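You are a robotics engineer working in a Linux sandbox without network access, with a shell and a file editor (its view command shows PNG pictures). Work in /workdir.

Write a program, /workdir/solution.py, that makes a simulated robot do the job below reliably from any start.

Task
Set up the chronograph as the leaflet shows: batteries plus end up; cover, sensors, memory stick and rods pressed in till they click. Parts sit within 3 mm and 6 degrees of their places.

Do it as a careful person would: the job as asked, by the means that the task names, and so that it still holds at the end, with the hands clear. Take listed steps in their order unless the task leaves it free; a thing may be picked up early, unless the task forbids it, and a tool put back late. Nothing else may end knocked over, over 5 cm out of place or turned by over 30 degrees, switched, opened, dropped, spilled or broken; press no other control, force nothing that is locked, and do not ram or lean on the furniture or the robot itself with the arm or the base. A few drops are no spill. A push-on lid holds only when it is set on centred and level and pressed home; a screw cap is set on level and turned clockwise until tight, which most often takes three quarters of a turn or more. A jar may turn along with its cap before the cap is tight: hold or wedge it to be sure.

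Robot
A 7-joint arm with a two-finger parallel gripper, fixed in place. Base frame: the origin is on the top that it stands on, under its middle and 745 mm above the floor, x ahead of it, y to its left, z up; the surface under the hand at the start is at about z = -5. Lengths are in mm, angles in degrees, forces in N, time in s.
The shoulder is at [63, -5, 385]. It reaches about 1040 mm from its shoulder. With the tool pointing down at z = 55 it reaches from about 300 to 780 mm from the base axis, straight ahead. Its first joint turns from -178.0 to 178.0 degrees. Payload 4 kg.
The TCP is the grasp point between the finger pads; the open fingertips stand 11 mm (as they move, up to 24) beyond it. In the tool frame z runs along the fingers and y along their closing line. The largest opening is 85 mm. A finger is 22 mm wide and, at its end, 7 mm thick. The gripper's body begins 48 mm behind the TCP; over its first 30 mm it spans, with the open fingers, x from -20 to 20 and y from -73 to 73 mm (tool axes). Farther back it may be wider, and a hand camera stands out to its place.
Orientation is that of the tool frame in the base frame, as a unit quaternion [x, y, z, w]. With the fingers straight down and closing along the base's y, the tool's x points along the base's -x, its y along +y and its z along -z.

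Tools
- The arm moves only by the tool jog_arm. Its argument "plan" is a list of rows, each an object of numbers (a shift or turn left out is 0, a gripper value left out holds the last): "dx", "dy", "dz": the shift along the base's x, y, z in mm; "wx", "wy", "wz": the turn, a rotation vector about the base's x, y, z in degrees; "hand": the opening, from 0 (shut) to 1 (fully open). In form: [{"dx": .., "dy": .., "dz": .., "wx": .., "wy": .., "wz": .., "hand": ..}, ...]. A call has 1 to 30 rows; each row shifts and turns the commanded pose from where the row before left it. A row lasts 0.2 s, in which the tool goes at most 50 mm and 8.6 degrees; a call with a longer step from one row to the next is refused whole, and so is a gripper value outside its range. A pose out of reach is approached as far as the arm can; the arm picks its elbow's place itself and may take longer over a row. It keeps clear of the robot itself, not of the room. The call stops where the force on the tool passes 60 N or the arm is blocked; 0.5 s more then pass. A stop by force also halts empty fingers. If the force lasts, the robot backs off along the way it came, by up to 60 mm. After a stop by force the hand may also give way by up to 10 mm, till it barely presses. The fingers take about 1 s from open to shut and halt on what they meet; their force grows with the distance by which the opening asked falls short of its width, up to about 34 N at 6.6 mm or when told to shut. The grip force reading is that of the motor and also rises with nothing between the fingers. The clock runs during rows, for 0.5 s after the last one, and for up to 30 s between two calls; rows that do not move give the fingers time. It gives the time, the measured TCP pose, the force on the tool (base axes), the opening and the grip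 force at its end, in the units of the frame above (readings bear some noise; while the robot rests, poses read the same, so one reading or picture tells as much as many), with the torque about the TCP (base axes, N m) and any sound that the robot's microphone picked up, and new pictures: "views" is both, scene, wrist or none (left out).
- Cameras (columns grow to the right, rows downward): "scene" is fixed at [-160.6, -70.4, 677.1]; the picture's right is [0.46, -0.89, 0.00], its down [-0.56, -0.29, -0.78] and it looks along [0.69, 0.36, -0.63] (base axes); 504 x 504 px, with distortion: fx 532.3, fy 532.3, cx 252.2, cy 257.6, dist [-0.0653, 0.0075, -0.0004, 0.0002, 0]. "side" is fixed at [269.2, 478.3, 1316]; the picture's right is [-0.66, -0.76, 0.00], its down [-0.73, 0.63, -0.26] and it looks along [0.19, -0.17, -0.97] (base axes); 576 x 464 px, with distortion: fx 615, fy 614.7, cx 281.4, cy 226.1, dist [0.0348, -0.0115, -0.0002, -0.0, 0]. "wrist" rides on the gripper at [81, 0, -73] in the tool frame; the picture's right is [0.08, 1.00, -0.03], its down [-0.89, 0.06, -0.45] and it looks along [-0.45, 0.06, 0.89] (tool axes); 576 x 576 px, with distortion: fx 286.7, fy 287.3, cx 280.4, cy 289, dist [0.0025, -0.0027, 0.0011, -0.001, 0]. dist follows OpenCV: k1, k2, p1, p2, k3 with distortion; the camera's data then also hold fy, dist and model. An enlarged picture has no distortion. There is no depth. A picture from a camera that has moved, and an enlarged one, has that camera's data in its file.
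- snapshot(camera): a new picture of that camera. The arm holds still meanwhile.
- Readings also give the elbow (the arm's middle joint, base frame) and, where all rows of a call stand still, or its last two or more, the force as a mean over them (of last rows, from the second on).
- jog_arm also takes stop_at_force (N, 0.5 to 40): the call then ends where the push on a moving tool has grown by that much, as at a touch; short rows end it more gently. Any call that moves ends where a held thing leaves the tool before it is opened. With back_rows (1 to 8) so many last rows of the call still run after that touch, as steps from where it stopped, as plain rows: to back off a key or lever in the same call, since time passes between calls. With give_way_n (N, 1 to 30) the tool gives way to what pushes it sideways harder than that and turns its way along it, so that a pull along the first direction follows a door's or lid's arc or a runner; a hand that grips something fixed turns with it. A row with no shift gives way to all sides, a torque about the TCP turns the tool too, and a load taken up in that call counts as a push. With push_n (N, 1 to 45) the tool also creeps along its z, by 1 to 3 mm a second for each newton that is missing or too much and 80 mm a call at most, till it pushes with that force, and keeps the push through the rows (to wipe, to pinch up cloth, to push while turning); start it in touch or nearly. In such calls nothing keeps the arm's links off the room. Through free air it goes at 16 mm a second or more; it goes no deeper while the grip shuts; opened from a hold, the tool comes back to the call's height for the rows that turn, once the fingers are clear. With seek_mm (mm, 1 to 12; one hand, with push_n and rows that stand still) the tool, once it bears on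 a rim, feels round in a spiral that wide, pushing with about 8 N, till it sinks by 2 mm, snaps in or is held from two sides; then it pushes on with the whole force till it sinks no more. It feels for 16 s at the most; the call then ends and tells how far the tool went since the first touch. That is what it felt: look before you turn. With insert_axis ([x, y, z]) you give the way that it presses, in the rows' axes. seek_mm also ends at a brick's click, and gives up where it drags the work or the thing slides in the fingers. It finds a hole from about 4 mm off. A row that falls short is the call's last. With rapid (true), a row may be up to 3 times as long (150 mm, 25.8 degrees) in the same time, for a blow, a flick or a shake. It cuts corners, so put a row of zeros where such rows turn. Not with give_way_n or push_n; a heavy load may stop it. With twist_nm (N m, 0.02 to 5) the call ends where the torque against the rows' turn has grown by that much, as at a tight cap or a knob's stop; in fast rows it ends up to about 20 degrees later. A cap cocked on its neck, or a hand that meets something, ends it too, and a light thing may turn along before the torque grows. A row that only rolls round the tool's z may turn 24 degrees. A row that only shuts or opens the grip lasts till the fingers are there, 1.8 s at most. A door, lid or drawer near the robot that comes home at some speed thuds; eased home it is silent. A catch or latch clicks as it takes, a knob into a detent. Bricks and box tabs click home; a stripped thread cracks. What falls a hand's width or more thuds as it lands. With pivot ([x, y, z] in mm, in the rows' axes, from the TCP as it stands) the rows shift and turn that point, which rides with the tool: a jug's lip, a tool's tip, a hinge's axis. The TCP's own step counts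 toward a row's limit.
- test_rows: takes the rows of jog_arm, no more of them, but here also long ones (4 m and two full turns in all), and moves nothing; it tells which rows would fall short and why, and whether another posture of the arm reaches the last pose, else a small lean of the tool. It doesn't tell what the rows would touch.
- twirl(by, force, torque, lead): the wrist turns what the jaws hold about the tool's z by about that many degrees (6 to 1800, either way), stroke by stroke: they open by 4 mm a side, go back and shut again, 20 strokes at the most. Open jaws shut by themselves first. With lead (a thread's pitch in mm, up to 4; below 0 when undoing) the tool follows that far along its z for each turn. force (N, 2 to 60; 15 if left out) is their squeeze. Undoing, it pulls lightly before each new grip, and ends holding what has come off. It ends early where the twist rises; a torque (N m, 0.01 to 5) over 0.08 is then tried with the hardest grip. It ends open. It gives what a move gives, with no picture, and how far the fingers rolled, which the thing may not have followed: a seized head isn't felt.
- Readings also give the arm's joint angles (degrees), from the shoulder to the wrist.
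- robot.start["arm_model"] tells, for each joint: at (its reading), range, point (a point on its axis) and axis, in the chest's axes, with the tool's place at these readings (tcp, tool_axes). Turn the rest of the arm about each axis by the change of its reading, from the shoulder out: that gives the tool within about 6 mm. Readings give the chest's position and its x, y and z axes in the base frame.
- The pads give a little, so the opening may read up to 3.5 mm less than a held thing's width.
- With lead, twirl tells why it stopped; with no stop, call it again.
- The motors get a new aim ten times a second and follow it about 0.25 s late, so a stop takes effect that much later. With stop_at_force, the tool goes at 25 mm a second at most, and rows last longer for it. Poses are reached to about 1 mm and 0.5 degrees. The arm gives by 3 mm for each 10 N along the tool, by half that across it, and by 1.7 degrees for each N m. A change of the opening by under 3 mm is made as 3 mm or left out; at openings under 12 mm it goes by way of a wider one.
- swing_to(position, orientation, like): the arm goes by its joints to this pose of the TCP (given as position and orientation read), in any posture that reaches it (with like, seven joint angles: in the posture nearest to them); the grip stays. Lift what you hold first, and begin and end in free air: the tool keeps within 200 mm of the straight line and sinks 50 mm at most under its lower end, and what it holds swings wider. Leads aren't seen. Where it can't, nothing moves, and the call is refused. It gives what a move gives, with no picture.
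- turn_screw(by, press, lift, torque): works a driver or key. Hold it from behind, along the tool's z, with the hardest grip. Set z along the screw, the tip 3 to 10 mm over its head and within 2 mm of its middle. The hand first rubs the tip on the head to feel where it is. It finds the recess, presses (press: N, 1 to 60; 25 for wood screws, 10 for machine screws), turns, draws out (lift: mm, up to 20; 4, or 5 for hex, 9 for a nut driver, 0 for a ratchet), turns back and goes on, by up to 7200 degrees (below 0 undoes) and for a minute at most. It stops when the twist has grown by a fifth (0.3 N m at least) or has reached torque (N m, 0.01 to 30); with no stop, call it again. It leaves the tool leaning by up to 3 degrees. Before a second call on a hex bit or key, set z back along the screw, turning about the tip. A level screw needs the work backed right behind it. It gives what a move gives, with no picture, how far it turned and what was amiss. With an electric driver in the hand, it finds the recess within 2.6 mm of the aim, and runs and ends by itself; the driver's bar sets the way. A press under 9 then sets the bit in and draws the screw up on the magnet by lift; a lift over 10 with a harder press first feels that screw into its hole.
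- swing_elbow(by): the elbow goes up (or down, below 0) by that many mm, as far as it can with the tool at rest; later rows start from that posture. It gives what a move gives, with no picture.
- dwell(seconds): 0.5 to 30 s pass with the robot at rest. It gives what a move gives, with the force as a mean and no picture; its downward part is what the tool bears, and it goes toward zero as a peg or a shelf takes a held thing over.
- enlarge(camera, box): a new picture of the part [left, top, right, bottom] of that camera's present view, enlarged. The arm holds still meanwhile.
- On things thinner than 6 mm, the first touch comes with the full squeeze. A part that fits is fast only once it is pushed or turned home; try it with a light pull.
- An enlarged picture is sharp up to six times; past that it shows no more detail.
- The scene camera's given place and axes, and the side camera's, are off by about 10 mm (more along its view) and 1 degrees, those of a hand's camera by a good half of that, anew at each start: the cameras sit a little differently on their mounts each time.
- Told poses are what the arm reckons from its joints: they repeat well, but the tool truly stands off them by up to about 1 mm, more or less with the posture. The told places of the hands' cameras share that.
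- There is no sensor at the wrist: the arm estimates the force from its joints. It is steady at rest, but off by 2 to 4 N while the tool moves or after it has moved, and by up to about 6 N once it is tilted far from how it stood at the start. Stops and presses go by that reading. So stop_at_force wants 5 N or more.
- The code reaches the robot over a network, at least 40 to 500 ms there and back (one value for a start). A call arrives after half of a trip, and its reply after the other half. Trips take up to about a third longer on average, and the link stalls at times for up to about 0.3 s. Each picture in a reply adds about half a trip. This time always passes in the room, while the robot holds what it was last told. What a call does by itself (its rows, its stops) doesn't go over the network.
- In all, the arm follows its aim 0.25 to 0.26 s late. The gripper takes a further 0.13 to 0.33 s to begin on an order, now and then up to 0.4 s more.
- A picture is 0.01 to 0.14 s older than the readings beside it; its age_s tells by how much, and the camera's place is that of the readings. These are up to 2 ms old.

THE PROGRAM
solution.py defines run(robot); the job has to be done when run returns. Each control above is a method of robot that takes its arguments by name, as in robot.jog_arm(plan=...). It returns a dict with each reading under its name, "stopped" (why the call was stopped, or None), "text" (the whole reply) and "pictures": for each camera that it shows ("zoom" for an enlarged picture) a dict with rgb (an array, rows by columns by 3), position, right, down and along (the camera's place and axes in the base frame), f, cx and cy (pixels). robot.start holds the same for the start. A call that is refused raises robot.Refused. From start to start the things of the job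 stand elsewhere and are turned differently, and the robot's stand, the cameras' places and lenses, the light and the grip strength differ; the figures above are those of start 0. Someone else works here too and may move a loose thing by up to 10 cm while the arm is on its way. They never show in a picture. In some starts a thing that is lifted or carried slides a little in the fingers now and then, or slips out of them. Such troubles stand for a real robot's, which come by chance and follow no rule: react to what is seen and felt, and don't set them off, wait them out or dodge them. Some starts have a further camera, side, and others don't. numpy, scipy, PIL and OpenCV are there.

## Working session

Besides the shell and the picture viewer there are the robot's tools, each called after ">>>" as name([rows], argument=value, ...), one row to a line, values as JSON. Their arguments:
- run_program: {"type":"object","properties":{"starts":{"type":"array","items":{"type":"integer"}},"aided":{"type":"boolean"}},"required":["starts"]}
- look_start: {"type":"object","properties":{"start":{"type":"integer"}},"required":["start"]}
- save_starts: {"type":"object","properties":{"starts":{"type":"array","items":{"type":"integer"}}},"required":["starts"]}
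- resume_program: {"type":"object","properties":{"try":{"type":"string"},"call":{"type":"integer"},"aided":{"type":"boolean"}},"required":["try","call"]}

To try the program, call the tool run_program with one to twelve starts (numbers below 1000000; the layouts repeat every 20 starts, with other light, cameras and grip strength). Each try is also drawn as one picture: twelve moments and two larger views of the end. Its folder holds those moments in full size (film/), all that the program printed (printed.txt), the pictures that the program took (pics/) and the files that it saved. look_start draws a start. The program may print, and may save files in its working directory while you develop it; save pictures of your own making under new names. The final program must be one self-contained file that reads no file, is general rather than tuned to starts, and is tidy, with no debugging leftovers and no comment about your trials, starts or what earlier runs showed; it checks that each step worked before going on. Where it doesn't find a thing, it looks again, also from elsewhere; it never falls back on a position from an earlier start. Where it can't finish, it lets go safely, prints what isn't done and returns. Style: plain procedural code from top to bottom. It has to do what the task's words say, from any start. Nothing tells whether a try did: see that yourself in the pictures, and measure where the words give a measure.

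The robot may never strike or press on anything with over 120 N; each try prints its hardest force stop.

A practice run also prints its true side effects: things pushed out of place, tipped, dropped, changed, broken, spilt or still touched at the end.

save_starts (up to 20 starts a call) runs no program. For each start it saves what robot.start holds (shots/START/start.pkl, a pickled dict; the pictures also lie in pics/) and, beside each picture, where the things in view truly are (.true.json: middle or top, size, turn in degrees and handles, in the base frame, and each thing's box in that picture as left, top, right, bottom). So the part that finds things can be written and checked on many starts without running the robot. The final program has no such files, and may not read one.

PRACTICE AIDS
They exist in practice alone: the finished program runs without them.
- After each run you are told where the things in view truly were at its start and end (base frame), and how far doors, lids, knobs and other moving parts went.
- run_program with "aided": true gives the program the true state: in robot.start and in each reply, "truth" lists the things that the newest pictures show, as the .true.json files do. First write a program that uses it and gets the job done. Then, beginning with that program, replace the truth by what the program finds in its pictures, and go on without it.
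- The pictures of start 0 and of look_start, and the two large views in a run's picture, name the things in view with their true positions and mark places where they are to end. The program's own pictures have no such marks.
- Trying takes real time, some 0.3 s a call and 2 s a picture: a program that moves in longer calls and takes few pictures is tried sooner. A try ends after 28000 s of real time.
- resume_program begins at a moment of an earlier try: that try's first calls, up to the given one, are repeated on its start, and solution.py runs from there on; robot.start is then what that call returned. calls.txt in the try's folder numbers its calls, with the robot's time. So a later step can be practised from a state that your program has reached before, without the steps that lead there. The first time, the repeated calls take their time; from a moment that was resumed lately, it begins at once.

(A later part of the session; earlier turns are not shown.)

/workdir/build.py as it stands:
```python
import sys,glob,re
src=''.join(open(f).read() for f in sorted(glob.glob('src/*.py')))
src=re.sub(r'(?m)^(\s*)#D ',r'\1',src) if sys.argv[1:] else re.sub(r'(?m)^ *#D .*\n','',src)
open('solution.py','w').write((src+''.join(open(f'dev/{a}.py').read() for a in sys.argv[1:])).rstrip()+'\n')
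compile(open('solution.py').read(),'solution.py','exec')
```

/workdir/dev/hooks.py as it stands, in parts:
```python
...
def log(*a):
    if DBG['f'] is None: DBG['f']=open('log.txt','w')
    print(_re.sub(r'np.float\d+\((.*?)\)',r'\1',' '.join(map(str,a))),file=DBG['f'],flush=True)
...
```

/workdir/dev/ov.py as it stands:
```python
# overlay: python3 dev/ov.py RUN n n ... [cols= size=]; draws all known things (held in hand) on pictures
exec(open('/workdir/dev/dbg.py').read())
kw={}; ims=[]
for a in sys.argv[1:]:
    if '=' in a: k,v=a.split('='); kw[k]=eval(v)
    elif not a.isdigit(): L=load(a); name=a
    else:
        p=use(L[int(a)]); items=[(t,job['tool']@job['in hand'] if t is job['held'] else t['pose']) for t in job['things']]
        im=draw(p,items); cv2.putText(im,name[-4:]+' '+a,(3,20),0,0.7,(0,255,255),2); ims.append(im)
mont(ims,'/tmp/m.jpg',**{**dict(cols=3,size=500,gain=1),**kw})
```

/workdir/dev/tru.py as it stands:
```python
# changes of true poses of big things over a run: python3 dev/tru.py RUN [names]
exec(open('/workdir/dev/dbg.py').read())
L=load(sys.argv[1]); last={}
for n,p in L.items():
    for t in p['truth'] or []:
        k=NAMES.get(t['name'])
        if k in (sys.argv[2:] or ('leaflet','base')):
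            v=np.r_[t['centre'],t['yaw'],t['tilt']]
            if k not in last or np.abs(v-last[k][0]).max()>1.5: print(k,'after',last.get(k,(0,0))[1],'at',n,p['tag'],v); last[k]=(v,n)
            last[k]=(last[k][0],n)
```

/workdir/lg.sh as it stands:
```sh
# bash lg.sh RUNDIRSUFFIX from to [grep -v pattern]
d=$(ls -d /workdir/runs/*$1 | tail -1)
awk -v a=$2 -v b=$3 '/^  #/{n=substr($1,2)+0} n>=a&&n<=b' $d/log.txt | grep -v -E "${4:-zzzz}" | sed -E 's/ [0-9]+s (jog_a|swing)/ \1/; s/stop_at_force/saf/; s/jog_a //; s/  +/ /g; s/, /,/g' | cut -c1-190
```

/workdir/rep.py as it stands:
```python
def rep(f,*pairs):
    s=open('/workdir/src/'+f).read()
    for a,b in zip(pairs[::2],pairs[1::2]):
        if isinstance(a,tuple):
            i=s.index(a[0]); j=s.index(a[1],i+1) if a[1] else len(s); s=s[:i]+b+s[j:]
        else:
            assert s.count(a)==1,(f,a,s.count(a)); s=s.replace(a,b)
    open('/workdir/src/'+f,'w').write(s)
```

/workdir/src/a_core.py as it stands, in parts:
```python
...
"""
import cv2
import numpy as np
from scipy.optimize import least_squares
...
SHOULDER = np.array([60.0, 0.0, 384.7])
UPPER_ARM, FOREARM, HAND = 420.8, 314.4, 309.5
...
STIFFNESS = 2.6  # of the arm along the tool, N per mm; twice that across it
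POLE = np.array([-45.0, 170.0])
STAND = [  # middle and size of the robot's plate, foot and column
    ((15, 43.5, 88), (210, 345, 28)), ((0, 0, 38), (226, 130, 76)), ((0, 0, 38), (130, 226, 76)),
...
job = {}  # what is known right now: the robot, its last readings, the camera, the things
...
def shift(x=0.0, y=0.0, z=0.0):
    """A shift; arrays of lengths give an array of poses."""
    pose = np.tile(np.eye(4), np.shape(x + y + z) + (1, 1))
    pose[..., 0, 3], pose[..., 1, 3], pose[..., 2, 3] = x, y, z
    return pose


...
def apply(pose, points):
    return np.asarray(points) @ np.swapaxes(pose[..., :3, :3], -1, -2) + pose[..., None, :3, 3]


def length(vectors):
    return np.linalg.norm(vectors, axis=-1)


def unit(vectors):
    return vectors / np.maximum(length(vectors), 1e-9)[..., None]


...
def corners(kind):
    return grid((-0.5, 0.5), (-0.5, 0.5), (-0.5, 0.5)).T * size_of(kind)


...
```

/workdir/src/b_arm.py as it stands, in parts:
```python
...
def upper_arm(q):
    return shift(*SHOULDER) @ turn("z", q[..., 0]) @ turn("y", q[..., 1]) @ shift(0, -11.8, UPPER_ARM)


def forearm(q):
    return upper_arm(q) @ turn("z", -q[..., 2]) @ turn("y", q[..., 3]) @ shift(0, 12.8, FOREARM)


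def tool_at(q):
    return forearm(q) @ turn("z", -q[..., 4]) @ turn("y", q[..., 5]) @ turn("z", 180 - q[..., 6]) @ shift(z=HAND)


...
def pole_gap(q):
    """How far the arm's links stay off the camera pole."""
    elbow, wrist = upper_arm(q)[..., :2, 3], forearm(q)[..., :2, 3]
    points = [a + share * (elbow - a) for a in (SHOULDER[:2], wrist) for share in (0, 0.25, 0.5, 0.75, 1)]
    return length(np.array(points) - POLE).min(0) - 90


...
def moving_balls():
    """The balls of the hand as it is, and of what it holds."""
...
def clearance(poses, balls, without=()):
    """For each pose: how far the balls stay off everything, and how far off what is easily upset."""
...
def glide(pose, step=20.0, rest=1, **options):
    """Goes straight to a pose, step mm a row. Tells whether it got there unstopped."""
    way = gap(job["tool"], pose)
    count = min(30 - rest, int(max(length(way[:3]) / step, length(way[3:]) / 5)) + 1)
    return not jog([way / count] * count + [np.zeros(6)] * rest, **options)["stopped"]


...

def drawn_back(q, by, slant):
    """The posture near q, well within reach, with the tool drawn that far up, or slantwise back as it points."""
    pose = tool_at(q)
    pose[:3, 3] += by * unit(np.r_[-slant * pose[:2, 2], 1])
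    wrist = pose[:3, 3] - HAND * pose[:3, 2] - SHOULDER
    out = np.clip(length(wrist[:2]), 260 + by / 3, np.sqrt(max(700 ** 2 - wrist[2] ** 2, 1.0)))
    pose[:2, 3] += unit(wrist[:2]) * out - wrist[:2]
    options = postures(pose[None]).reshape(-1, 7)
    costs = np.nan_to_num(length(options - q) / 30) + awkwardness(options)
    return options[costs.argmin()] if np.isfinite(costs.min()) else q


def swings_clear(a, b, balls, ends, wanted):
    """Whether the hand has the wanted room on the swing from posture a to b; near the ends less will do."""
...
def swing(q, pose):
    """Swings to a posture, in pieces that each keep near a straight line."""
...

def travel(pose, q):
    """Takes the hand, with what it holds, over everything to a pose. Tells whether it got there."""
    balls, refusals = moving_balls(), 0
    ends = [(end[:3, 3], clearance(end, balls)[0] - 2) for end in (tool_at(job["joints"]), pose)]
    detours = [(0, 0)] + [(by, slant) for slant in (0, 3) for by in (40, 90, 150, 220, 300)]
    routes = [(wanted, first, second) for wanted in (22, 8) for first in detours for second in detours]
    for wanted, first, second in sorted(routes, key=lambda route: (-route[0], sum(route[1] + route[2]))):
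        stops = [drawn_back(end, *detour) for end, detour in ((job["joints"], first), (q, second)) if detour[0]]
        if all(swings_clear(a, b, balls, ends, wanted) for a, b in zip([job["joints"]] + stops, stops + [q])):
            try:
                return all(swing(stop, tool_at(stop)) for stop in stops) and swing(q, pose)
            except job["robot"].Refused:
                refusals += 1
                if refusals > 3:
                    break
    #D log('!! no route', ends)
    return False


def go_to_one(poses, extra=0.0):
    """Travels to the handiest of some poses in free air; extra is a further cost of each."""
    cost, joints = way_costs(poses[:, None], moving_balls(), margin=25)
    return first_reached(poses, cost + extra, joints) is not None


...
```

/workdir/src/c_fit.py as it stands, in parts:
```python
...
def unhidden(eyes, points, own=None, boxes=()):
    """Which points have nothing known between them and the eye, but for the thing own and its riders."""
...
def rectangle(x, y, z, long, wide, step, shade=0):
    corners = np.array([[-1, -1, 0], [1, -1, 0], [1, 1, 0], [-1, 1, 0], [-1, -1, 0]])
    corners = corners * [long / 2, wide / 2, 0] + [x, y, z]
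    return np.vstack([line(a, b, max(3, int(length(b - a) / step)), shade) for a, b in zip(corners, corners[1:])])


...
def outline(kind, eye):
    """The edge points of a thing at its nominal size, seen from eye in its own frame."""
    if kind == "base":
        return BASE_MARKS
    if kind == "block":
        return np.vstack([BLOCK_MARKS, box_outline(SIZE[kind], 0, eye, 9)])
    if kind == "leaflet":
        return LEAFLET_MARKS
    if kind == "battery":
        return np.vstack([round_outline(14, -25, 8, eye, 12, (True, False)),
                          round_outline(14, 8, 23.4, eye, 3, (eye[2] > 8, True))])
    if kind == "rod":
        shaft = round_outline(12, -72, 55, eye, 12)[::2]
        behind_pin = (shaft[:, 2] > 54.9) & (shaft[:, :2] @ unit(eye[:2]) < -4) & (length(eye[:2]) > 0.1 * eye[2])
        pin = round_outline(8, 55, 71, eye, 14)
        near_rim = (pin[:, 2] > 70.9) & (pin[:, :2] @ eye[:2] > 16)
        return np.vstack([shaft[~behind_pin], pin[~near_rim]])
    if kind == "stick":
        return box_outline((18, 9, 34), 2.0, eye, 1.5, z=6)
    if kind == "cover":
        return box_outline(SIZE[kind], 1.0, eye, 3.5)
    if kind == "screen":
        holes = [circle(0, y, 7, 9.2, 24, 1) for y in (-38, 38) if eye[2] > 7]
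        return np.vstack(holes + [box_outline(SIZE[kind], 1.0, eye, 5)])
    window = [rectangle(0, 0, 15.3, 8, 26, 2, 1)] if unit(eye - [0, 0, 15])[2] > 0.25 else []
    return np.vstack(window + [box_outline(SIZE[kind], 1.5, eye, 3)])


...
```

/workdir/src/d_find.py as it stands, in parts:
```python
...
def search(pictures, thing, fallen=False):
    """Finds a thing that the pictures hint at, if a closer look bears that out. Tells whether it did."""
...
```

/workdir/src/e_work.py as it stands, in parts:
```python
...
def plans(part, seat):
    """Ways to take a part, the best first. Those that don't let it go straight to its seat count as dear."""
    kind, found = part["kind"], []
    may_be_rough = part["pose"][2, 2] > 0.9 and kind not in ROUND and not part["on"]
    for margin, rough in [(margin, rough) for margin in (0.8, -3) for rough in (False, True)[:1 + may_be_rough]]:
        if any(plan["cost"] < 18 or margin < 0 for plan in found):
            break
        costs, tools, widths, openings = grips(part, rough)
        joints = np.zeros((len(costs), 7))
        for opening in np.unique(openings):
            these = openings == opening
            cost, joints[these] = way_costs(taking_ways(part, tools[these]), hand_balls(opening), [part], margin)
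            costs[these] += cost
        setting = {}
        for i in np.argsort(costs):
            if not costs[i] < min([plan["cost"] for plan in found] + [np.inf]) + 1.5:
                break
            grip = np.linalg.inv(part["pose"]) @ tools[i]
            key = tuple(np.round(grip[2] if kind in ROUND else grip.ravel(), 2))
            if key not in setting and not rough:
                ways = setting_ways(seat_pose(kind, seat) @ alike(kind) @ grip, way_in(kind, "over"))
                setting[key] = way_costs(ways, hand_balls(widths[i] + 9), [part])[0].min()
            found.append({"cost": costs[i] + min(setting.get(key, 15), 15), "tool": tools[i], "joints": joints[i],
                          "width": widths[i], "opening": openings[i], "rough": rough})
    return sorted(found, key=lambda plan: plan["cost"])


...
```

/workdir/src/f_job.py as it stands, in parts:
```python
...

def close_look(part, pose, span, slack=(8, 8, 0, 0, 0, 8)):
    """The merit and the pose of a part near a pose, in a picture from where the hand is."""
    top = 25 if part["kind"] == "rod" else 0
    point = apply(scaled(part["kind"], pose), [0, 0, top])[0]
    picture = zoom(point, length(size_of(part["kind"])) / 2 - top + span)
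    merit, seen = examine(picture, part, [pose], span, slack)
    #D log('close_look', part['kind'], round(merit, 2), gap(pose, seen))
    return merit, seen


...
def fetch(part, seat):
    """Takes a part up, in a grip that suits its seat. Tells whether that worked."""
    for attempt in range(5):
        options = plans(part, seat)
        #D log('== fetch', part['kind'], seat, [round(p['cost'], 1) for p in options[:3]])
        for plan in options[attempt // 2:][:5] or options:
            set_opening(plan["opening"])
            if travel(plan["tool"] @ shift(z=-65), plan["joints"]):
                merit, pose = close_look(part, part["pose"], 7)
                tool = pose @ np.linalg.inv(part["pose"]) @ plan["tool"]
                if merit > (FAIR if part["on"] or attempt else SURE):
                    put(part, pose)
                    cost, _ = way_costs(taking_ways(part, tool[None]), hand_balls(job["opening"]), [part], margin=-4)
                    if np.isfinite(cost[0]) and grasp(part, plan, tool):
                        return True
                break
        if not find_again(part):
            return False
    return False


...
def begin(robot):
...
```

```bash
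cd /workdir && cat > sm.sh <<'E'
# summary of run logs: bash sm.sh RUNPREFIX
for d in /workdir/runs/$1*; do echo "--- $(basename $d): $(tail -1 $d/printed.txt | cut -c1-100)"; python3 - $d/log.txt <<'P' | cut -c1-1500
import sys,re
o=[];n=''
for l in open(sys.argv[1]):
    l=l.rstrip()
    if l.startswith('  #'):
        n=l.split()[0]
        for w in re.findall(r'heard: (?!snap)[a-z, ]+|stopped[^:]*: (?!touch|it sank).{0,50}',l): o.append(n+' '+re.sub(r'stopped[^:]*: ','STOP ',w))
    elif l.startswith('== fetch'): o.append('|'+l[9:12]+n+'('+re.sub(r'.*\[([^,\]]*).*',r'\1',l)+')')
    elif 'REFUSED' in l: o.append('@R')
    elif l.startswith('!! no route'): o.append('@N')
    elif l.startswith('!!'): o.append('!'+l.strip()[3:24])
    elif l.startswith('seek'): o.append('s')
    elif l.startswith('pressed'): o.append('P%.0f'%abs(float(l.split('[')[2].split(']')[0].split()[-1]))+('' if l.endswith('True') else 'X'))
    elif l.startswith('close_look'): o.append(re.search(r' 0?(\.\d+) \[',l).group(1))
    elif l.startswith(('real',)): o.append(l)
s=' '.join(o)
print(re.sub(r'(@[RN] )+',lambda m:'[refused%d noroute%d] '%(m.group().count('R'),m.group().count('N')),s))
P
done
E
bash lg.sh 017_start25 0 112 'pic|candidates' | grep -B1 -E "REFUSED|no route" | sed 's/swing_to it found no way there; nothing moved//' | head -24;  bash lg.sh 017_start25 329 340 'pic|candidates' | sed 's/swing_to it found no way there; nothing moved//' | head -30; bash lg.sh 017_start25 673 682 'pic|candidates' | sed 's/swing_to it found no way there; nothing moved//' | head -30
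```

```text
 #32 swing -> [138.7,286.6,242.0] F [-0.3,-0.6,0.0] w 85.1 q [ 78 12 -13 133 31 36 -100]
 REFUSED  [ 79.5 17.82 0. 127.33 8.93 40.7 -140.38] [140.67 268.69 220.83]
 #34 swing -> [140.7,269.0,260.8] F [0.6,-0.1,-1.0] w 85.1 q [ 79 13 -1 124 8 50 -139]
 REFUSED  [ 79.5 17.82 0. 127.33 8.93 40.7 -140.38] [140.67 268.69 220.83]
 #35 swing -> [141.0,268.4,300.8] F [-0.2,0.9,-0.3] w 85.1 q [ 78 8 -1 120 7 58 -137]
 REFUSED  [ 79.5 17.82 0. 127.33 8.93 40.7 -140.38] [140.67 268.69 220.83]
 REFUSED  [ 81.51 14.2 0. 122.4 7.41 49.35 -140.44] [131.56 281.12 257.74]
!! no route [(array([139.13,287.09,242.37]),42.26522483328205),(array([140.67,268.69,220.83]),94.17199467842914)]
 REFUSED  [ 79.83 17.15 0. 128.46 11.89 38.21 -123.24] [148.05 273.15 220.83]
 #36 swing -> [147.6,273.2,261.0] F [-0.3,0.3,1.0] w 85.1 q [ 77 12 -4 125 11 47 -122]
 REFUSED  [ 79.83 17.15 0. 128.46 11.89 38.21 -123.24] [148.05 273.15 220.83]
 #37 swing -> [148.5,273.3,301.0] F [0.1,-0.2,-1.2] w 85.1 q [ 76 7 -4 121 9 55 -119]
 REFUSED  [ 79.83 17.15 0. 128.46 11.89 38.21 -123.24] [148.05 273.15 220.83]
 REFUSED  [ 82.46 12.97 0. 124.19 9.85 46.82 -123.26] [135.24 281.72 257.74]
!! no route [(array([141.43,268.29,300.61]),94.70541088390962),(array([148.05,273.15,220.83]),100.39406747802548)]
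--
 #61 swing -> [430.0,-198.1,266.5] F [0.2,1.1,-0.1] w 85.1 q [-27 24 2 104 -1 52 -90]
!! no route [(array([ 429.29,-198.66,265.95]),51.10058419114506),(array([576.4 ,259.78,262.71]),69.0)]
!! no route [(array([ 429.29,-198.66,265.95]),51.10058419114506),(array([532.06,252.03,262.71]),69.0)]
!! no route [(array([ 429.29,-198.66,265.95]),51.10058419114506),(array([503.15,417.47,262.71]),69.0)]
 #329 saf=35 d=[0.0,0.0,29.5] -> [496.4,423.0,159.5] F [0.6,-0.6,-1.6] w 12.9
 #330 d=[4.1,5.7,39.4] -> [500.3,428.2,198.6] F [-1.5,0.1,-3.2] w 12.9
 first 0.71 [ 0.01 0.23 -0.01 0.07 0.35 -0.14 -0.5 0.43]
in_hand rod 0.71 [-0.07 0.23 -0.5 0.07 0.35 -0.14] 0.8
 #332 swing -> [24.5,238.7,250.7] F [-0.2,0.7,-2.0] w 12.9 q [ 71 15 -30 126 6 50 -19]
 REFUSED  [ 83.83 19.22 -15. 130.17 4.14 41.13 -15.7 ] [ 24.7 238.89 210.49]
 #333 swing -> [25.3,238.9,291.1] F [-0.1,-0.7,-1.8] w 12.9 q [ 69 10 -31 122 3 59 -15]
 REFUSED  [ 83.83 19.22 -15. 130.17 4.14 41.13 -15.7 ] [ 24.7 238.89 210.49]
 REFUSED  [ 83.01 16.02 -15. 124.26 2.66 50.12 -13.58] [ 26.02 257.41 245.92]
 #334 swing -> [26.7,257.5,326.7] F [-0.7,-1.1,-1.4] w 12.9 q [ 68 9 -31 116 2 67 -14]
 REFUSED  [ 83.83 19.22 -15. 130.17 4.14 41.13 -15.7 ] [ 24.7 238.89 210.49]
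!! no route [(array([501.03,427.7 ,199.12]),40.93227099205925),(array([ 24.7 ,238.89,210.49]),7.402647630739761)]
 REFUSED  [ 80.69 18.79 -15. 130.94 1.01 40.06 -25.02] [ 26.98 238.43 210.49]
 #335 swing -> [27.1,238.1,250.0] F [0.6,0.4,-1.2] w 12.9 q [ 79 13 -16 128 -1 49 -23]
 REFUSED  [ 80.69 18.79 -15. 130.94 1.01 40.06 -25.02] [ 26.98 238.43 210.49]
 #336 swing -> [27.7,238.5,290.0] F [-0.1,0.6,-2.4] w 12.9 q [ 77 8 -17 124 -2 58 -22]
 REFUSED  [ 80.69 18.79 -15. 130.94 1.01 40.06 -25.02] [ 26.98 238.43 210.49]
 REFUSED  [ 79.13 15.41 -15. 125.18 0.04 49.19 -22.85] [ 33.04 255.97 245.92]
!! no route [(array([ 26.72,258.1 ,326.51]),37.69136966878523),(array([ 26.98,238.43,210.49]),7.083041370930925)]
 REFUSED  [ 77.69 18.05 -15. 132.23 -2.16 38.44 -34.41] [ 29.05 237.39 210.49]
 #337 swing -> [29.2,236.8,250.3] F [0.0,-0.5,0.3] w 12.9 q [ 77 12 -15 129 -4 48 -33]
 #338 swing -> [28.9,237.0,210.9] F [0.3,-0.3,-0.4] w 12.9 q [ 78 18 -14 132 -2 38 -34]
base 0.89 [0.36 0.37 0. 0. 0. 0.02]
 #673 d=[-0.4,-0.1,40.0] -> [234.9,435.7,172.9] F [0.5,0.3,-1.8] w 12.9
 first 0.75 [-0.01 0.5 0. -0.14 0.04 -0. -0.41 -0.07]
in_hand rod 0.75 [-0.01 0.5 -0.41 -0.14 0.04 -0. ] 0.8
 REFUSED  [ 87.78 20.41 -15. 126.45 10.09 34.27 -23.83] [ 8.53 309.96 210.51]
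 #675 swing -> [8.7,310.0,250.4] F [-0.1,0.5,-1.0] w 12.9 q [ 75 17 -30 123 13 43 -27]
 REFUSED  [ 87.78 20.41 -15. 126.45 10.09 34.27 -23.83] [ 8.53 309.96 210.51]
 #676 swing -> [8.9,310.2,290.3] F [0.0,-0.6,-1.8] w 12.9 q [ 62 14 -44 118 13 52 -28]
 REFUSED  [ 87.78 20.41 -15. 126.45 10.09 34.27 -23.83] [ 8.53 309.96 210.51]
 #677 swing -> [7.6,310.2,250.6] F [-0.6,0.3,0.4] w 12.9 q [ 75 17 -30 123 13 43 -27]
 REFUSED  [ 87.78 20.41 -15. 126.45 10.09 34.27 -23.83] [ 8.53 309.96 210.51]
!! no route [(array([235.69,435.62,172.45]),44.259813618655414),(array([ 8.53,309.96,210.51]),30.018499761390956)]
 REFUSED  [ 87.78 20.34 -15. 126.58 10.11 34.08 -8.85] [ 8.53 309.88 210.51]
 #678 swing -> [8.6,310.1,250.3] F [0.8,-0.5,-0.3] w 12.9 q [ 74 17 -32 123 14 43 -13]
 REFUSED  [ 87.78 20.34 -15. 126.58 10.11 34.08 -8.85] [ 8.53 309.88 210.51]
 #679 swing -> [9.3,310.2,290.7] F [0.0,0.7,-1.7] w 12.9 q [ 62 14 -45 118 14 52 -13]
 REFUSED  [ 87.78 20.34 -15. 126.58 10.11 34.08 -8.85] [ 8.53 309.88 210.51]
 #680 swing -> [7.6,309.9,250.3] F [0.2,1.0,-0.1] w 12.9 q [ 75 17 -30 123 13 43 -13]
 REFUSED  [ 87.78 20.34 -15. 126.58 10.11 34.08 -8.85] [ 8.53 309.88 210.51]
!! no route [(array([ 7.81,309.86,250.44]),47.426215273792906),(array([ 8.53,309.88,210.51]),29.978164721714894)]
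 #681 swing -> [8.5,310.2,210.8] F [-0.5,0.6,-0.7] w 12.9 q [ 75 23 -31 126 21 36 -5]
```

```bash
cd /workdir && cat > dev/exp5.py <<'P'
def run(robot):
    begin(robot); glide(shift(z=120)@job['tool'],40)
    def go(q):
        q=np.array(q,float)
        try: swing(q,tool_at(q))
        except robot.Refused: return False
        return np.abs(job['joints']-q)[:3].max()<2.5
    s=90 if tool_at(np.array([60,20,0,90,90,90,0.]))[0,2]>0 else -90
    for q2,q4 in ((-25,100),(-12,100),(-4,100),(5,100),(10,100),(16,100),(22,100),(30,95),(38,90),(48,85),(60,75),(75,55)):
        lo,hi=55,125
        if not go([lo,q2,0,q4,s,80,0]): print(q2,'no start',job['joints']); continue
        for _ in range(5):
            m=(lo+hi)/2
            if go([m,q2,0,q4,s,80,0]): lo=m
            else: hi=m
        q=np.array([lo,q2,0,q4,s,80,0.]); print(q2,round(lo),upper_arm(q)[:3,3].round(),pole_gap(q).round())
P
python3 build.py exp5
```

```text
(no output)
```

>>> run_program(starts=[24], aided=true)

```text
start 24: the program ran to its end; ended at 63 s after 44 calls; force stops 1, the hardest at 70 N; side effects: none; picture: runs/018_start24/film.png
truly, at the start (base frame, mm): chronograph base middle [276.0, 163.0, 16.0], turned -80.0 degrees; battery middle [410.0, -144.0, 21.0], turned 169.0 degrees; battery middle [181.0, -418.0, 21.0], turned -46.0 degrees; battery middle [120.0, -309.0, 21.0], turned -99.0 degrees; light screen middle [328.0, -117.0, 2.0], turned -177.0 degrees; light screen middle [397.0, -43.0, 2.0], turned 29.0 degrees; green sensor middle [470.0, -293.0, 10.0], turned -101.0 degrees; red sensor middle [308.0, -359.0, 10.0], turned 112.0 degrees; battery cover middle [156.0, 114.0, 11.0], turned -96.0 degrees; memory stick middle [232.0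, -308.0, 31.0], turned 100.0 degrees; screen rod middle [223.0, -251.0, 74.0], turned -61.0 degrees; screen rod middle [278.0, -242.0, 74.0], turned -95.0 degrees; screen rod middle [333.0, -232.0, 74.0], turned 80.0 degrees; screen rod middle [389.0, -222.0, 74.0], turned 55.0 degrees; chronograph leaflet middle [567.0, -17.0, 126.0], turned -81.0 degrees; chronograph parts block middle [310.0, -265.0, 7.0], turned -80.0 degrees
truly, at the end (base frame, mm): chronograph base middle [276.0, 163.0, 16.0], turned -80.0 degrees; battery middle [410.0, -144.0, 21.0], turned 169.0 degrees; battery middle [181.0, -418.0, 21.0], turned -46.0 degrees; battery middle [120.0, -309.0, 21.0], turned -99.0 degrees; light screen middle [328.0, -117.0, 2.0], turned -177.0 degrees; light screen middle [397.0, -43.0, 2.0], turned 29.0 degrees; green sensor middle [470.0, -293.0, 10.0], turned -101.0 degrees; red sensor middle [308.0, -359.0, 10.0], turned 112.0 degrees; battery cover middle [156.0, 114.0, 11.0], turned -96.0 degrees; memory stick middle [232.0, -308.0, 31.0], turned 100.0 degrees; screen rod middle [223.0, -251.0, 74.0], turned -61.0 degrees; screen rod middle [278.0, -242.0, 74.0], turned -95.0 degrees; screen rod middle [333.0, -232.0, 74.0], turned 80.0 degrees; screen rod middle [389.0, -222.0, 74.0], turned 55.0 degrees; keeper bar middle [462.0, 411.0, 1.0], turned -38.0 degrees; reducer ring middle [375.0, 339.0, 4.0], turned 157.0 degrees
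-25 no start [ 51.2 -24.8  -1.6  99.6  88.6  78.1   0.1]
-12 no start [ 49.9 -11.8  -3.7  99.9  89.3  78.7   0. ]
-4 no start [49.8 -3.8 -4.8 99.8 89.7 79.6  0.2]
5 no start [50.1  5.4 -5.5 99.8 90.5 80.8 -0.1]
10 86 [ 77.  72. 799.] 37.0
16 81 [ 89. 113. 789.] 52.0
22 83 [ 90. 155. 775.] 46.0
30 94 [ 56. 211. 749.] 12.0
38 103 [ 13. 255. 716.] -17.0
48 110 [-34. 298. 666.] -28.0
60 no start [57.7 59.   1.3 77.4 90.5 79.1 -2.6]
75 no start [58.9 60.1  2.8 78.2 91.7 80.  -7.1]
```

```bash
cd /workdir && python3 dev/tru.py 017_start21 block "green sensor" base | head -12; bash lg.sh 017_start21 166 178 'no route'; bash lg.sh 017_start21 256 272 'no route'; python3 dev/ov.py 017_start21 $(bash lg.sh 017_start21 257 262 | grep -m1 'pic close' | sed -E 's/ #([0-9]+).*/\1/') 017_start24 $(bash lg.sh 017_start24 277 282 | grep -m1 'pic close' | sed -E 's/ #([0-9]+).*/\1/') 017_start25 $(bash lg.sh 017_start25 223 230 | grep -m1 'pic close' | sed -E 's/ #([0-9]+).*/\1/') size=420
```

```text
base after 0 at 3 survey/take_stock/run [285. 271.  10.  -7.   0.]
green sensor after 0 at 3 survey/take_stock/run [847. 316.   5. -68.   0.]
block after 0 at 38 look_at/search [723. 211.   2.   3.   0.]
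green sensor after 170 at 178 look_at/find_again [888. 343.   5. -68.   0.]
green sensor after 188 at 195 check_in_hand/mount [867. 334.  46. -68.   0.]
green sensor after 195 at 200 check_base/set_in [177. 303.  77. 173.   0.]
green sensor after 202 at 226 close_look/fetch [172. 285.  28. 173.   0.]
base after 334 at 361 close_look/fetch [284. 273.  10.  -7.   0.]
 #166 d=[0,0,0] -> [287.3,293.2,118.1] F [-1.3,1.1,-1.4] w 49.9
 #167 d=[0,0,0] -> [287.3,293.2,118.1] F [-1.2,1.1,-1.5] w 41.9
 #168 swing -> [817.4,301.5,180.6] F [-0.3,0.8,0.3] w 41.9 q [21 66 -2 41 2 48 0]
 #169 swing -> [817.4,302.2,92.1] F [-1.0,0.2,-1.5] w 41.9 q [21 73 -2 43 2 39 0]
 #170 pic close_look/fetch
close_look green sensor 0.47 [-1.75 -0.52 -0. 0. 0. -0.28]
 #171 saf=12 d=[14.7,6.3,-38.5] -> [831.6,308.4,52.5] F [1.0,1.5,0.9] w 41.9
 #172 saf=12 d=[6.9,2.6,-14.7] -> [838.6,311.1,38.4] F [-1.0,1.3,-0.8] w 41.9
 #173 saf=12 d=[2.2,0.9,-6.0] -> [840.8,312.0,31.3] F [0.2,0.8,-1.0] w 41.9
creep err [-0.01 0.03 -1.08 -0.08 0.17 0.13]
 #174 d=[0,0,0] -> [841.0,312.0,31.8] F [0.2,0.7,-1.0] w 0.0
!! grasp failed 0.0 29.41114660001889
 #175 d=[0,0,0] -> [841.0,312.0,31.8] F [0.2,0.7,-1.0] w 41.5
 #176 d=[-25.7,-10.3,59.5] -> [815.3,301.3,92.2] F [-0.3,0.5,-0.9] w 41.5
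!! find_again green sensor
 #177 swing -> [725.7,316.2,246.0] F [0.4,1.7,-0.9] w 41.5 q [ 23 59 -17 43 24 67 143]
 #178 pic look_at/find_again
 merit 0.01 [14.28 12.68 0. 0. 0. 8.43]
 #256 d=[-0.1,-0.7,49.8] -> [396.7,257.7,116.2] F [-0.6,0.9,-2.8] w 0.0
SEATED red sensor
== fetch stick (55,-30) [6.9,8.4]
 #257 d=[0,0,0] -> [396.6,257.5,115.9] F [-0.8,0.9,-2.9] w 20.8
 #258 swing -> [822.3,366.5,245.4] F [0.6,1.5,-0.5] w 20.8 q [ 20 59 -20 72 -68 -24 10]
 #259 swing -> [748.5,129.7,114.7] F [-1.6,1.8,-2.2] w 20.8 q [ 0 78 -48 34 -133 -79 -22]
 #260 pic close_look/fetch
close_look stick 0.0 [0. 0. 0. 0. 0. 0.]
!! find_again stick
!! find_again block
candidates block 0 []
candidates block 0 []
 #261 swing -> [661.4,112.9,414.1] F [-0.7,1.7,-1.6] w 20.8 q [ -1 51 -46 35 -145 -102 -20]
 #262 swing -> [851.8,83.2,565.8] F [0.7,0.3,-1.3] w 20.8 q [ 1 40 -36 51 -114 -56 14]
 #263 swing -> [838.7,238.9,712.2] F [2.6,1.0,-1.2] w 20.8 q [ 4 29 -23 66 -88 -8 52]
 #264 swing -> [638.8,342.3,592.3] F [1.0,1.3,-1.3] w 20.8 q [ 5 18 -14 82 -55 38 84]
 #265 swing -> [339.9,175.1,440.5] F [-0.1,2.2,-1.7] w 20.8 q [ 6 8 -4 98 -24 85 116]
 #266 pic survey/<lambda>/search_about
 #267 pic survey/<lambda>/search_about
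 #268 pic survey/<lambda>/search_about
 #269 swing -> [247.9,386.6,440.2] F [-0.8,1.1,-1.7] w 20.8 q [ 46 20 -1 81 -24 87 110]
 #270 pic survey/<lambda>/search_about
 #271 pic survey/<lambda>/search_about
 #272 pic survey/<lambda>/search_about
candidates block 6 [(0.3,[331,269,2]),(0.29,[334,476,2]),(0.14,[351,267,2])]
```

View /tmp/m.jpg

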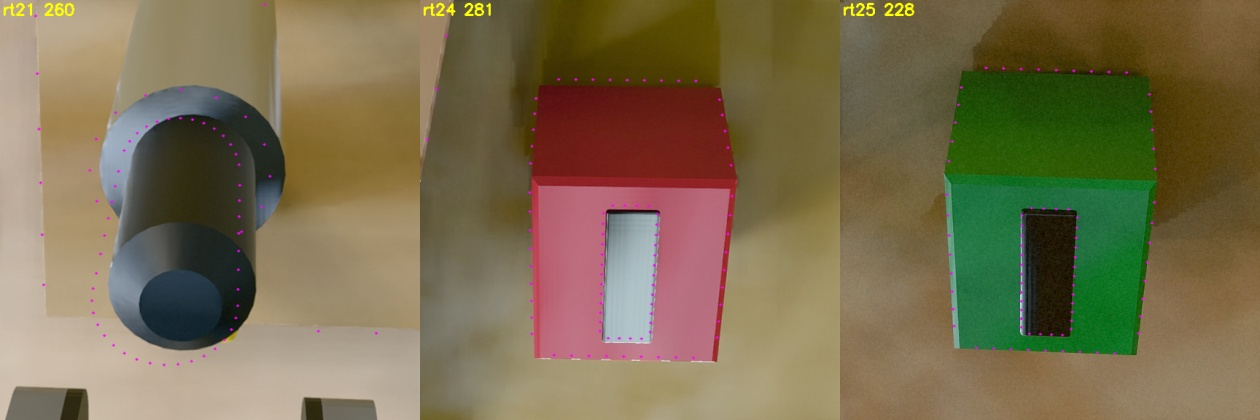

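```bash
cd /workdir && python3 - <<'P'
from rep import rep
rep('a_core.py','POLE = np.array([-45.0, 170.0])\n','POLE, POLE_HEAD = np.array([-45.0, 170.0]), np.array([-12.0, 130.0, 800.0])\n')
rep('b_arm.py','''    elbow, wrist = upper_arm(q)[..., :2, 3], forearm(q)[..., :2, 3]
    points = [a + share * (elbow - a) for a in (SHOULDER[:2], wrist) for share in (0, 0.25, 0.5, 0.75, 1)]
    return length(np.array(points) - POLE).min(0) - 90
''','''    elbow, wrist = upper_arm(q)[..., :3, 3], forearm(q)[..., :3, 3]
    points = np.array([a + share * (elbow - a) for a in (SHOULDER, wrist) for share in (0, 0.25, 0.5, 0.75, 1)])
    return np.minimum(length(points[..., :2] - POLE).min(0) - 90, length(elbow - POLE_HEAD) - 112)
''',
('def drawn_back(q, by, slant):','    options = postures'),'''def drawn_back(q, way):
    """The posture near q, well within reach, with the tool shifted that way."""
    pose = shift(*way) @ tool_at(q)
    wrist = pose[:3, 3] - HAND * pose[:3, 2] - SHOULDER
    farthest = np.sqrt(max((730 - length(way) / 10) ** 2 - wrist[2] ** 2, 1.0))
    pose[:2, 3] += unit(wrist[:2]) * np.clip(length(wrist[:2]), 260 + way[2] / 3, farthest) - wrist[:2]
''',
('def travel(pose, q):','def go_to_one'),'''def routes(start, goal):
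    """Yields lists of postures by which the hand can swing from start to goal, the shortest first."""
    balls = moving_balls()
    ends = [(end[:3, 3], clearance(end, balls)[0] - 2) for end in (tool_at(start), tool_at(goal))]
    if swings_clear(start, goal, balls, ends, 22):
        yield []
    for wanted in (22, 8, 1):
        exits = []
        for q in (start, goal):
            sideways = ([0, 0], -3 * tool_at(q)[:2, 2], unit(SHOULDER[:2] - tool_at(q)[:2, 3]))
            stops = [drawn_back(q, by * unit(np.r_[side, 1])) for by in (40, 90, 150, 220, 300) for side in sideways]
            exits.append([[]] + [[stop] for stop in stops if swings_clear(q, stop, balls, ends, wanted)])
        for i, j in sorted(np.ndindex(len(exits[0]), len(exits[1])), key=sum):
            if swings_clear(*(exits[0][i] or [start]), *(exits[1][j] or [goal]), balls, ends, wanted):
                yield exits[0][i] + exits[1][j]


def travel(pose, q):
    """Takes the hand, with what it holds, over everything to a pose. Tells whether it got there."""
    for passed_over in (0, 4, 20):
        for stops in islice(routes(job["joints"], q), passed_over, passed_over + 1):
            try:
                return all(swing(stop, tool_at(stop)) for stop in stops) and swing(q, pose)
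            except job["robot"].Refused:
                break
        else:
            break
    #D log('!! no route', job['joints'], q)
    return False


''')
rep('a_core.py','import cv2\n','from itertools import islice\n\nimport cv2\n')
rep('c_fit.py','rectangle(0, 0, 15.3, 8, 26, 2, 1)','rectangle(0, 0, 15.3, 8, 26, 2)')
rep('e_work.py','''        setting = {}
''','''        eyes = (tools @ shift(z=-65) @ job["mount"])[:, :3, 3]
        costs += sum(~unhidden(eyes, corner[None], part) for corner in apply(part["pose"], corners(kind) / 2.5))
        setting = {}
''')
P
(python3 dev/t_plan.py "range(20,30)" & python3 dev/t_plan.py "range(30,40)"; wait) | sed -E 's/spots.*q\[/q[/' | grep -E "sti|NONE|ROUGH"; python3 build.py hooks
```

```text
30 bat t35 c6.5 n10 pl13; sti t-30 c6.8 n20 pl13 7
20 sti t-25 c7.5 n4 pl13 8
21 gre t25 c5.5 n12 pl13; sti t-15 c8.5 n2 pl6 8
31 cov t-30 c23.0 n263 pl13 ROUGH at[-9.  2. 28.] y[0.24 0.97 0.  ] q[ 64.  47.  15. 134.   1.  29.  22.]; sti t-20 c5.2 n30 pl12 10
22 cov t-29 c24.2 n256 pl17 ROUGH at[ 7.  5. 22.] y[ 0.24 -0.95  0.21] q[-46.  50. -15. 133.   5.  29. -45.] 9
23 gre t-20 c24.8 n6 pl17 ROUGH at[ -2. -13.  24.] y[-0.95 -0.24 -0.21] q[ -9.  80.   0.  25. -24.  79. -47.] 10
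24 cov t-29 c31.8 n23 pl43 ROUGH at[-4.  7. 23.] y[ 0.65  0.73 -0.21] q[ 34.  48.   0. 126. -10.  38.  21.] 9
36 red t35 c7.1 n9 pl13; sti t0 c5.1 n10 pl13 7
```

>>> run_program(starts=[26,27,28,29,30,31], aided=true)

```text
start 26: the program ran to its end; ended at 1233 s after 589 calls; force stops 0; side effects: none; picture: runs/019_start26/film.png
truly, at the start (base frame, mm): chronograph base middle [142.0, 277.0, 21.0], turned 172.0 degrees; battery middle [675.0, 268.0, 26.0], turned 77.0 degrees; battery middle [353.0, 350.0, 26.0], turned 38.0 degrees; battery middle [432.0, 339.0, 26.0], turned 62.0 degrees; light screen middle [359.0, 145.0, 6.0], turned -97.0 degrees; light screen middle [434.0, 427.0, 6.0], turned 106.0 degrees; green sensor middle [566.0, 472.0, 15.0], turned -145.0 degrees; red sensor middle [668.0, 82.0, 15.0], turned -118.0 degrees; battery cover middle [158.0, 145.0, 15.0], turned 8.0 degrees; memory stick middle [584.0, 200.0, 36.0], turned -178.0 degrees; screen rod middle [524.0, 197.0, 81.0], turned -133.0 degrees; screen rod middle [521.0, 256.0, 81.0], turned -88.0 degrees; screen rod middle [519.0, 315.0, 81.0], turned -79.0 degrees; screen rod middle [516.0, 373.0, 81.0], turned 3.0 degrees; chronograph leaflet middle [282.0, 558.0, 126.0], turned 5.0 degrees; chronograph parts block middle [550.0, 286.0, 12.0], turned 2.0 degrees
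truly, at the end (base frame, mm): chronograph base middle [144.0, 278.0, 21.0], turned 173.0 degrees; battery middle [109.0, 260.0, 39.0], turned 131.0 degrees; battery middle [173.0, 251.0, 39.0], turned -15.0 degrees; battery middle [141.0, 255.0, 39.0], turned -5.0 degrees; light screen middle [266.0, 263.0, 158.0], turned 172.0 degrees; light screen middle [22.0, 295.0, 158.0], turned 173.0 degrees; green sensor middle [266.0, 263.0, 40.0], turned 173.0 degrees; red sensor middle [22.0, 294.0, 40.0], turned -7.0 degrees; battery cover middle [141.0, 255.0, 54.0], turned -7.0 degrees; memory stick middle [90.0, 318.0, 49.0], turned 174.0 degrees; screen rod middle [271.0, 303.0, 90.0], turned -96.0 degrees; screen rod middle [28.0, 335.0, 90.0], turned -8.0 degrees; screen rod middle [261.0, 222.0, 90.0], turned -89.0 degrees; screen rod middle [17.0, 254.0, 90.0], turned 23.0 degrees; chronograph leaflet middle [282.0, 558.0, 126.0], turned 5.0 degrees; reducer ring middle [-89.0, 281.0, 7.0], turned -83.0 degrees
truly, parts that move: blind slat turns from -2 (shut) to 82 (open) degrees: 0 at the start, 0 to 0 on the way, 0 at the end
The chronograph is set up.

start 27: the program ran to its end; ended at 1026 s after 517 calls; force stops 0; side effects: none; picture: runs/019_start27/film.png
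truly, at the start (base frame, mm): chronograph base middle [324.0, 285.0, 19.0], turned -171.0 degrees; battery middle [503.0, 324.0, 24.0], turned 109.0 degrees; battery middle [803.0, 310.0, 24.0], turned -29.0 degrees; battery middle [745.0, 51.0, 24.0], turned -67.0 degrees; light screen middle [540.0, 247.0, 6.0], turned 6.0 degrees; light screen middle [796.0, -50.0, 6.0], turned -41.0 degrees; green sensor middle [711.0, 283.0, 14.0], turned 84.0 degrees; red sensor middle [616.0, 360.0, 14.0], turned -73.0 degrees; battery cover middle [343.0, 78.0, 14.0], turned -2.0 degrees; memory stick middle [672.0, 39.0, 34.0], turned 179.0 degrees; screen rod middle [616.0, 40.0, 76.0], turned -179.0 degrees; screen rod middle [616.0, 95.0, 76.0], turned 39.0 degrees; screen rod middle [617.0, 150.0, 76.0], turned 164.0 degrees; screen rod middle [617.0, 205.0, 76.0], turned 24.0 degrees; chronograph leaflet middle [419.0, 508.0, 131.0], turned -3.0 degrees; reducer ring middle [115.0, 282.0, 7.0], turned -75.0 degrees
truly, at the end (base frame, mm): chronograph base middle [320.0, 225.0, 19.0], turned -170.0 degrees; battery middle [354.0, 209.0, 36.0], turned 89.0 degrees; battery middle [294.0, 199.0, 36.0], turned -125.0 degrees; battery middle [324.0, 204.0, 36.0], turned -57.0 degrees; light screen middle [433.0, 244.0, 148.0], turned 9.0 degrees; light screen middle [206.0, 205.0, 148.0], turned -170.0 degrees; green sensor middle [433.0, 245.0, 37.0], turned 10.0 degrees; red sensor middle [207.0, 206.0, 37.0], turned 10.0 degrees; battery cover middle [324.0, 203.0, 50.0], turned 10.0 degrees; memory stick middle [261.0, 245.0, 46.0], turned -170.0 degrees; screen rod middle [427.0, 282.0, 84.0], turned -139.0 degrees; screen rod middle [440.0, 207.0, 84.0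], turned 34.0 degrees; screen rod middle [200.0, 243.0, 84.0], turned 174.0 degrees; screen rod middle [213.0, 168.0, 84.0], turned 20.0 degrees; chronograph leaflet middle [419.0, 508.0, 131.0], turned -3.0 degrees; chronograph parts block middle [644.0, 122.0, 11.0], turned -1.0 degrees
truly, parts that move: blind slat turns from -2 (shut) to 82 (open) degrees: 0 at the start, 0 to 0 on the way, 0 at the end
The chronograph is set up.

start 28: the program ran to its end; ended at 944 s after 509 calls; force stops 0; side effects: none; picture: runs/019_start28/film.png
truly, at the start (base frame, mm): chronograph base middle [331.0, 237.0, 19.0], turned -3.0 degrees; battery middle [596.0, 149.0, 24.0], turned -45.0 degrees; battery middle [764.0, 49.0, 24.0], turned 55.0 degrees; battery middle [536.0, 248.0, 24.0], turned -151.0 degrees; light screen middle [530.0, 112.0, 5.0], turned -1.0 degrees; light screen middle [590.0, 17.0, 5.0], turned -11.0 degrees; green sensor middle [722.0, 154.0, 13.0], turned 70.0 degrees; red sensor middle [802.0, -20.0, 13.0], turned 112.0 degrees; battery cover middle [262.0, 110.0, 14.0], turned -24.0 degrees; memory stick middle [685.0, -113.0, 34.0], turned 166.0 degrees; screen rod middle [630.0, -99.0, 76.0], turned 124.0 degrees; screen rod middle [643.0, -45.0, 76.0], turned -93.0 degrees; screen rod middle [657.0, 10.0, 76.0], turned 51.0 degrees; screen rod middle [671.0, 64.0, 76.0], turned 50.0 degrees; chronograph leaflet middle [586.0, 409.0, 130.0], turned -15.0 degrees; reducer ring middle [127.0, 270.0, 6.0], turned -122.0 degrees
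truly, at the end (base frame, mm): chronograph base middle [331.0, 237.0, 19.0], turned -3.0 degrees; battery middle [333.0, 260.0, 36.0], turned -60.0 degrees; battery middle [302.0, 262.0, 36.0], turned 98.0 degrees; battery middle [362.0, 258.0, 36.0], turned 176.0 degrees; light screen middle [448.0, 230.0, 150.0], turned -3.0 degrees; light screen middle [214.0, 244.0, 150.0], turned -3.0 degrees; green sensor middle [213.0, 244.0, 37.0], turned 177.0 degrees; red sensor middle [448.0, 231.0, 37.0], turned 177.0 degrees; battery cover middle [332.0, 260.0, 50.0], turned -4.0 degrees; memory stick middle [386.0, 203.0, 46.0], turned 177.0 degrees; screen rod middle [450.0, 269.0, 85.0], turned 180.0 degrees; screen rod middle [446.0, 192.0, 85.0], turned -97.0 degrees; screen rod middle [216.0, 283.0, 85.0], turned 64.0 degrees; screen rod middle [211.0, 205.0, 85.0], turned 76.0 degrees; reducer ring middle [127.0, 270.0, 6.0], turned -122.0 degrees; red paddle middle [105.0, 162.0, 3.0], turned -6.0 degrees
truly, parts that move: blind slat turns from -2 (shut) to 82 (open) degrees: 0 at the start, 0 to 0 on the way, 0 at the end
The chronograph is set up.

start 29: the program ran to its end; ended at 927 s after 491 calls; force stops 0; side effects: none; picture: runs/019_start29/film.png
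truly, at the start (base frame, mm): chronograph base middle [369.0, -20.0, 15.0], turned -27.0 degrees; battery middle [656.0, -114.0, 20.0], turned 179.0 degrees; battery middle [502.0, 84.0, 20.0], turned -87.0 degrees; battery middle [805.0, -394.0, 20.0], turned 133.0 degrees; light screen middle [547.0, -176.0, 2.0], turned -43.0 degrees; light screen middle [587.0, -221.0, 2.0], turned -39.0 degrees; green sensor middle [596.0, -65.0, 10.0], turned -167.0 degrees; red sensor middle [882.0, -276.0, 10.0], turned -78.0 degrees; battery cover middle [318.0, -161.0, 10.0], turned -34.0 degrees; memory stick middle [674.0, -323.0, 29.0], turned 147.0 degrees; screen rod middle [629.0, -294.0, 69.0], turned -79.0 degrees; screen rod middle [658.0, -250.0, 69.0], turned 107.0 degrees; screen rod middle [686.0, -206.0, 69.0], turned -69.0 degrees; screen rod middle [715.0, -162.0, 69.0], turned 58.0 degrees; chronograph leaflet middle [720.0, 59.0, 120.0], turned -44.0 degrees; chronograph parts block middle [694.0, -243.0, 7.0], turned -33.0 degrees
truly, at the end (base frame, mm): chronograph base middle [369.0, -18.0, 15.0], turned -27.0 degrees; battery middle [379.0, 0.0, 31.0], turned 152.0 degrees; battery middle [404.0, -12.0, 31.0], turned -113.0 degrees; battery middle [354.0, 14.0, 31.0], turned 61.0 degrees; light screen middle [467.0, -69.0, 138.0], turned -27.0 degrees; light screen middle [271.0, 32.0, 138.0], turned -27.0 degrees; green sensor middle [271.0, 32.0, 32.0], turned 153.0 degrees; red sensor middle [467.0, -68.0, 32.0], turned 153.0 degrees; battery cover middle [379.0, 1.0, 45.0], turned -28.0 degrees; memory stick middle [403.0, -68.0, 40.0], turned 153.0 degrees; screen rod middle [483.0, -36.0, 77.0], turned -58.0 degrees; screen rod middle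 [450.0, -101.0, 77.0], turned 70.0 degrees; screen rod middle [288.0, 64.0, 77.0], turned -93.0 degrees; screen rod middle [255.0, 0.0, 77.0], turned -12.0 degrees; reducer ring middle [300.0, 130.0, 4.0], turned 170.0 degrees; red paddle middle [202.0, 84.0, 0.0], turned -30.0 degrees
The chronograph is set up.

start 30: the program ran to its end; ended at 954 s after 464 calls; force stops 0; side effects: none; picture: runs/019_start30/film.png
truly, at the start (base frame, mm): chronograph base middle [338.0, 216.0, 14.0], turned -6.0 degrees; battery middle [935.0, 215.0, 19.0], turned 151.0 degrees; battery middle [510.0, 199.0, 19.0], turned 108.0 degrees; battery middle [570.0, 324.0, 19.0], turned -12.0 degrees; light screen middle [606.0, 212.0, 1.0], turned -14.0 degrees; light screen middle [553.0, 78.0, 1.0], turned -13.0 degrees; green sensor middle [767.0, 298.0, 9.0], turned -20.0 degrees; red sensor middle [723.0, -87.0, 9.0], turned 5.0 degrees; battery cover middle [365.0, 76.0, 9.0], turned -10.0 degrees; memory stick middle [765.0, 22.0, 29.0], turned 166.0 degrees; screen rod middle [711.0, 36.0, 71.0], turned 139.0 degrees; screen rod middle [724.0, 90.0, 71.0], turned 84.0 degrees; screen rod middle [738.0, 143.0, 71.0], turned -14.0 degrees; screen rod middle [751.0, 196.0, 71.0], turned 31.0 degrees; chronograph leaflet middle [557.0, 479.0, 123.0], turned -11.0 degrees
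truly, at the end (base frame, mm): chronograph base middle [338.0, 216.0, 14.0], turned -6.0 degrees; battery middle [311.0, 241.0, 31.0], turned -79.0 degrees; battery middle [370.0, 235.0, 31.0], turned 73.0 degrees; battery middle [340.0, 238.0, 31.0], turned -47.0 degrees; light screen middle [224.0, 229.0, 143.0], turned -6.0 degrees; light screen middle [453.0, 204.0, 143.0], turned -6.0 degrees; green sensor middle [223.0, 228.0, 32.0], turned 174.0 degrees; red sensor middle [453.0, 204.0, 32.0], turned -6.0 degrees; battery cover middle [340.0, 238.0, 45.0], turned -6.0 degrees; memory stick middle [390.0, 180.0, 41.0], turned -6.0 degrees; screen rod middle [457.0, 242.0, 79.0], turned 162.0 degrees; screen rod middle [449.0, 166.0, 79.0], turned 62.0 degrees; screen rod middle [227.0, 266.0, 79.0], turned -6.0 degrees; screen rod middle [219.0, 190.0, 79.0], turned 175.0 degrees; red paddle middle [142.0, 225.0, -1.0], turned -10.0 degrees; reducer ring middle [140.0, 340.0, 3.0], turned -100.0 degrees
truly, parts that move: blind slat turns from -2 (shut) to 82 (open) degrees: 0 at the start, 0 to 0 on the way, 0 at the end
The chronograph is set up.

start 31: the program ran to its end; ended at 1012 s after 476 calls; force stops 0; side effects: none; picture: runs/019_start31/film.png
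truly, at the start (base frame, mm): chronograph base middle [302.0, 131.0, 16.0], turned -76.0 degrees; battery middle [450.0, -220.0, 21.0], turned 7.0 degrees; battery middle [501.0, -254.0, 21.0], turned 77.0 degrees; battery middle [317.0, -403.0, 21.0], turned 53.0 degrees; light screen middle [259.0, -122.0, 2.0], turned 176.0 degrees; light screen middle [382.0, -122.0, 2.0], turned 131.0 degrees; green sensor middle [373.0, -377.0, 10.0], turned -1.0 degrees; red sensor middle [218.0, -408.0, 10.0], turned -79.0 degrees; battery cover middle [188.0, 57.0, 11.0], turned -92.0 degrees; memory stick middle [219.0, -317.0, 32.0], turned -89.0 degrees; screen rod middle [212.0, -258.0, 76.0], turned -4.0 degrees; screen rod middle [270.0, -251.0, 76.0], turned -108.0 degrees; screen rod middle [328.0, -244.0, 76.0], turned 26.0 degrees; screen rod middle [386.0, -237.0, 76.0], turned -50.0 degrees; chronograph leaflet middle [528.0, 51.0, 123.0], turned -79.0 degrees; chronograph parts block middle [302.0, -277.0, 7.0], turned -83.0 degrees
truly, at the end (base frame, mm): chronograph base middle [304.0, 129.0, 16.0], turned -76.0 degrees; battery middle [320.0, 166.0, 34.0], turned 140.0 degrees; battery middle [334.0, 104.0, 34.0], turned 1.0 degrees; battery middle [327.0, 134.0, 34.0], turned -144.0 degrees; light screen middle [334.0, 10.0, 153.0], turned -76.0 degrees; light screen middle [276.0, 248.0, 153.0], turned 104.0 degrees; green sensor middle [275.0, 248.0, 35.0], turned 104.0 degrees; red sensor middle [333.0, 10.0, 35.0], turned 104.0 degrees; battery cover middle [327.0, 135.0, 49.0], turned -76.0 degrees; memory stick middle [287.0, 64.0, 44.0], turned 103.0 degrees; screen rod middle [294.0, 1.0, 85.0], turned -12.0 degrees; screen rod middle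 [236.0, 238.0, 85.0], turned -26.0 degrees; screen rod middle [373.0, 20.0, 85.0], turned 48.0 degrees; screen rod middle [315.0, 258.0, 85.0], turned 32.0 degrees; chronograph leaflet middle [528.0, 51.0, 123.0], turned -79.0 degrees; reducer ring middle [251.0, 352.0, 3.0], turned -167.0 degrees
truly, parts that move: blind slat turns from -2 (shut) to 82 (open) degrees: 0 at the start, 0 to 0 on the way, 0 at the end
The chronograph is set up.
```

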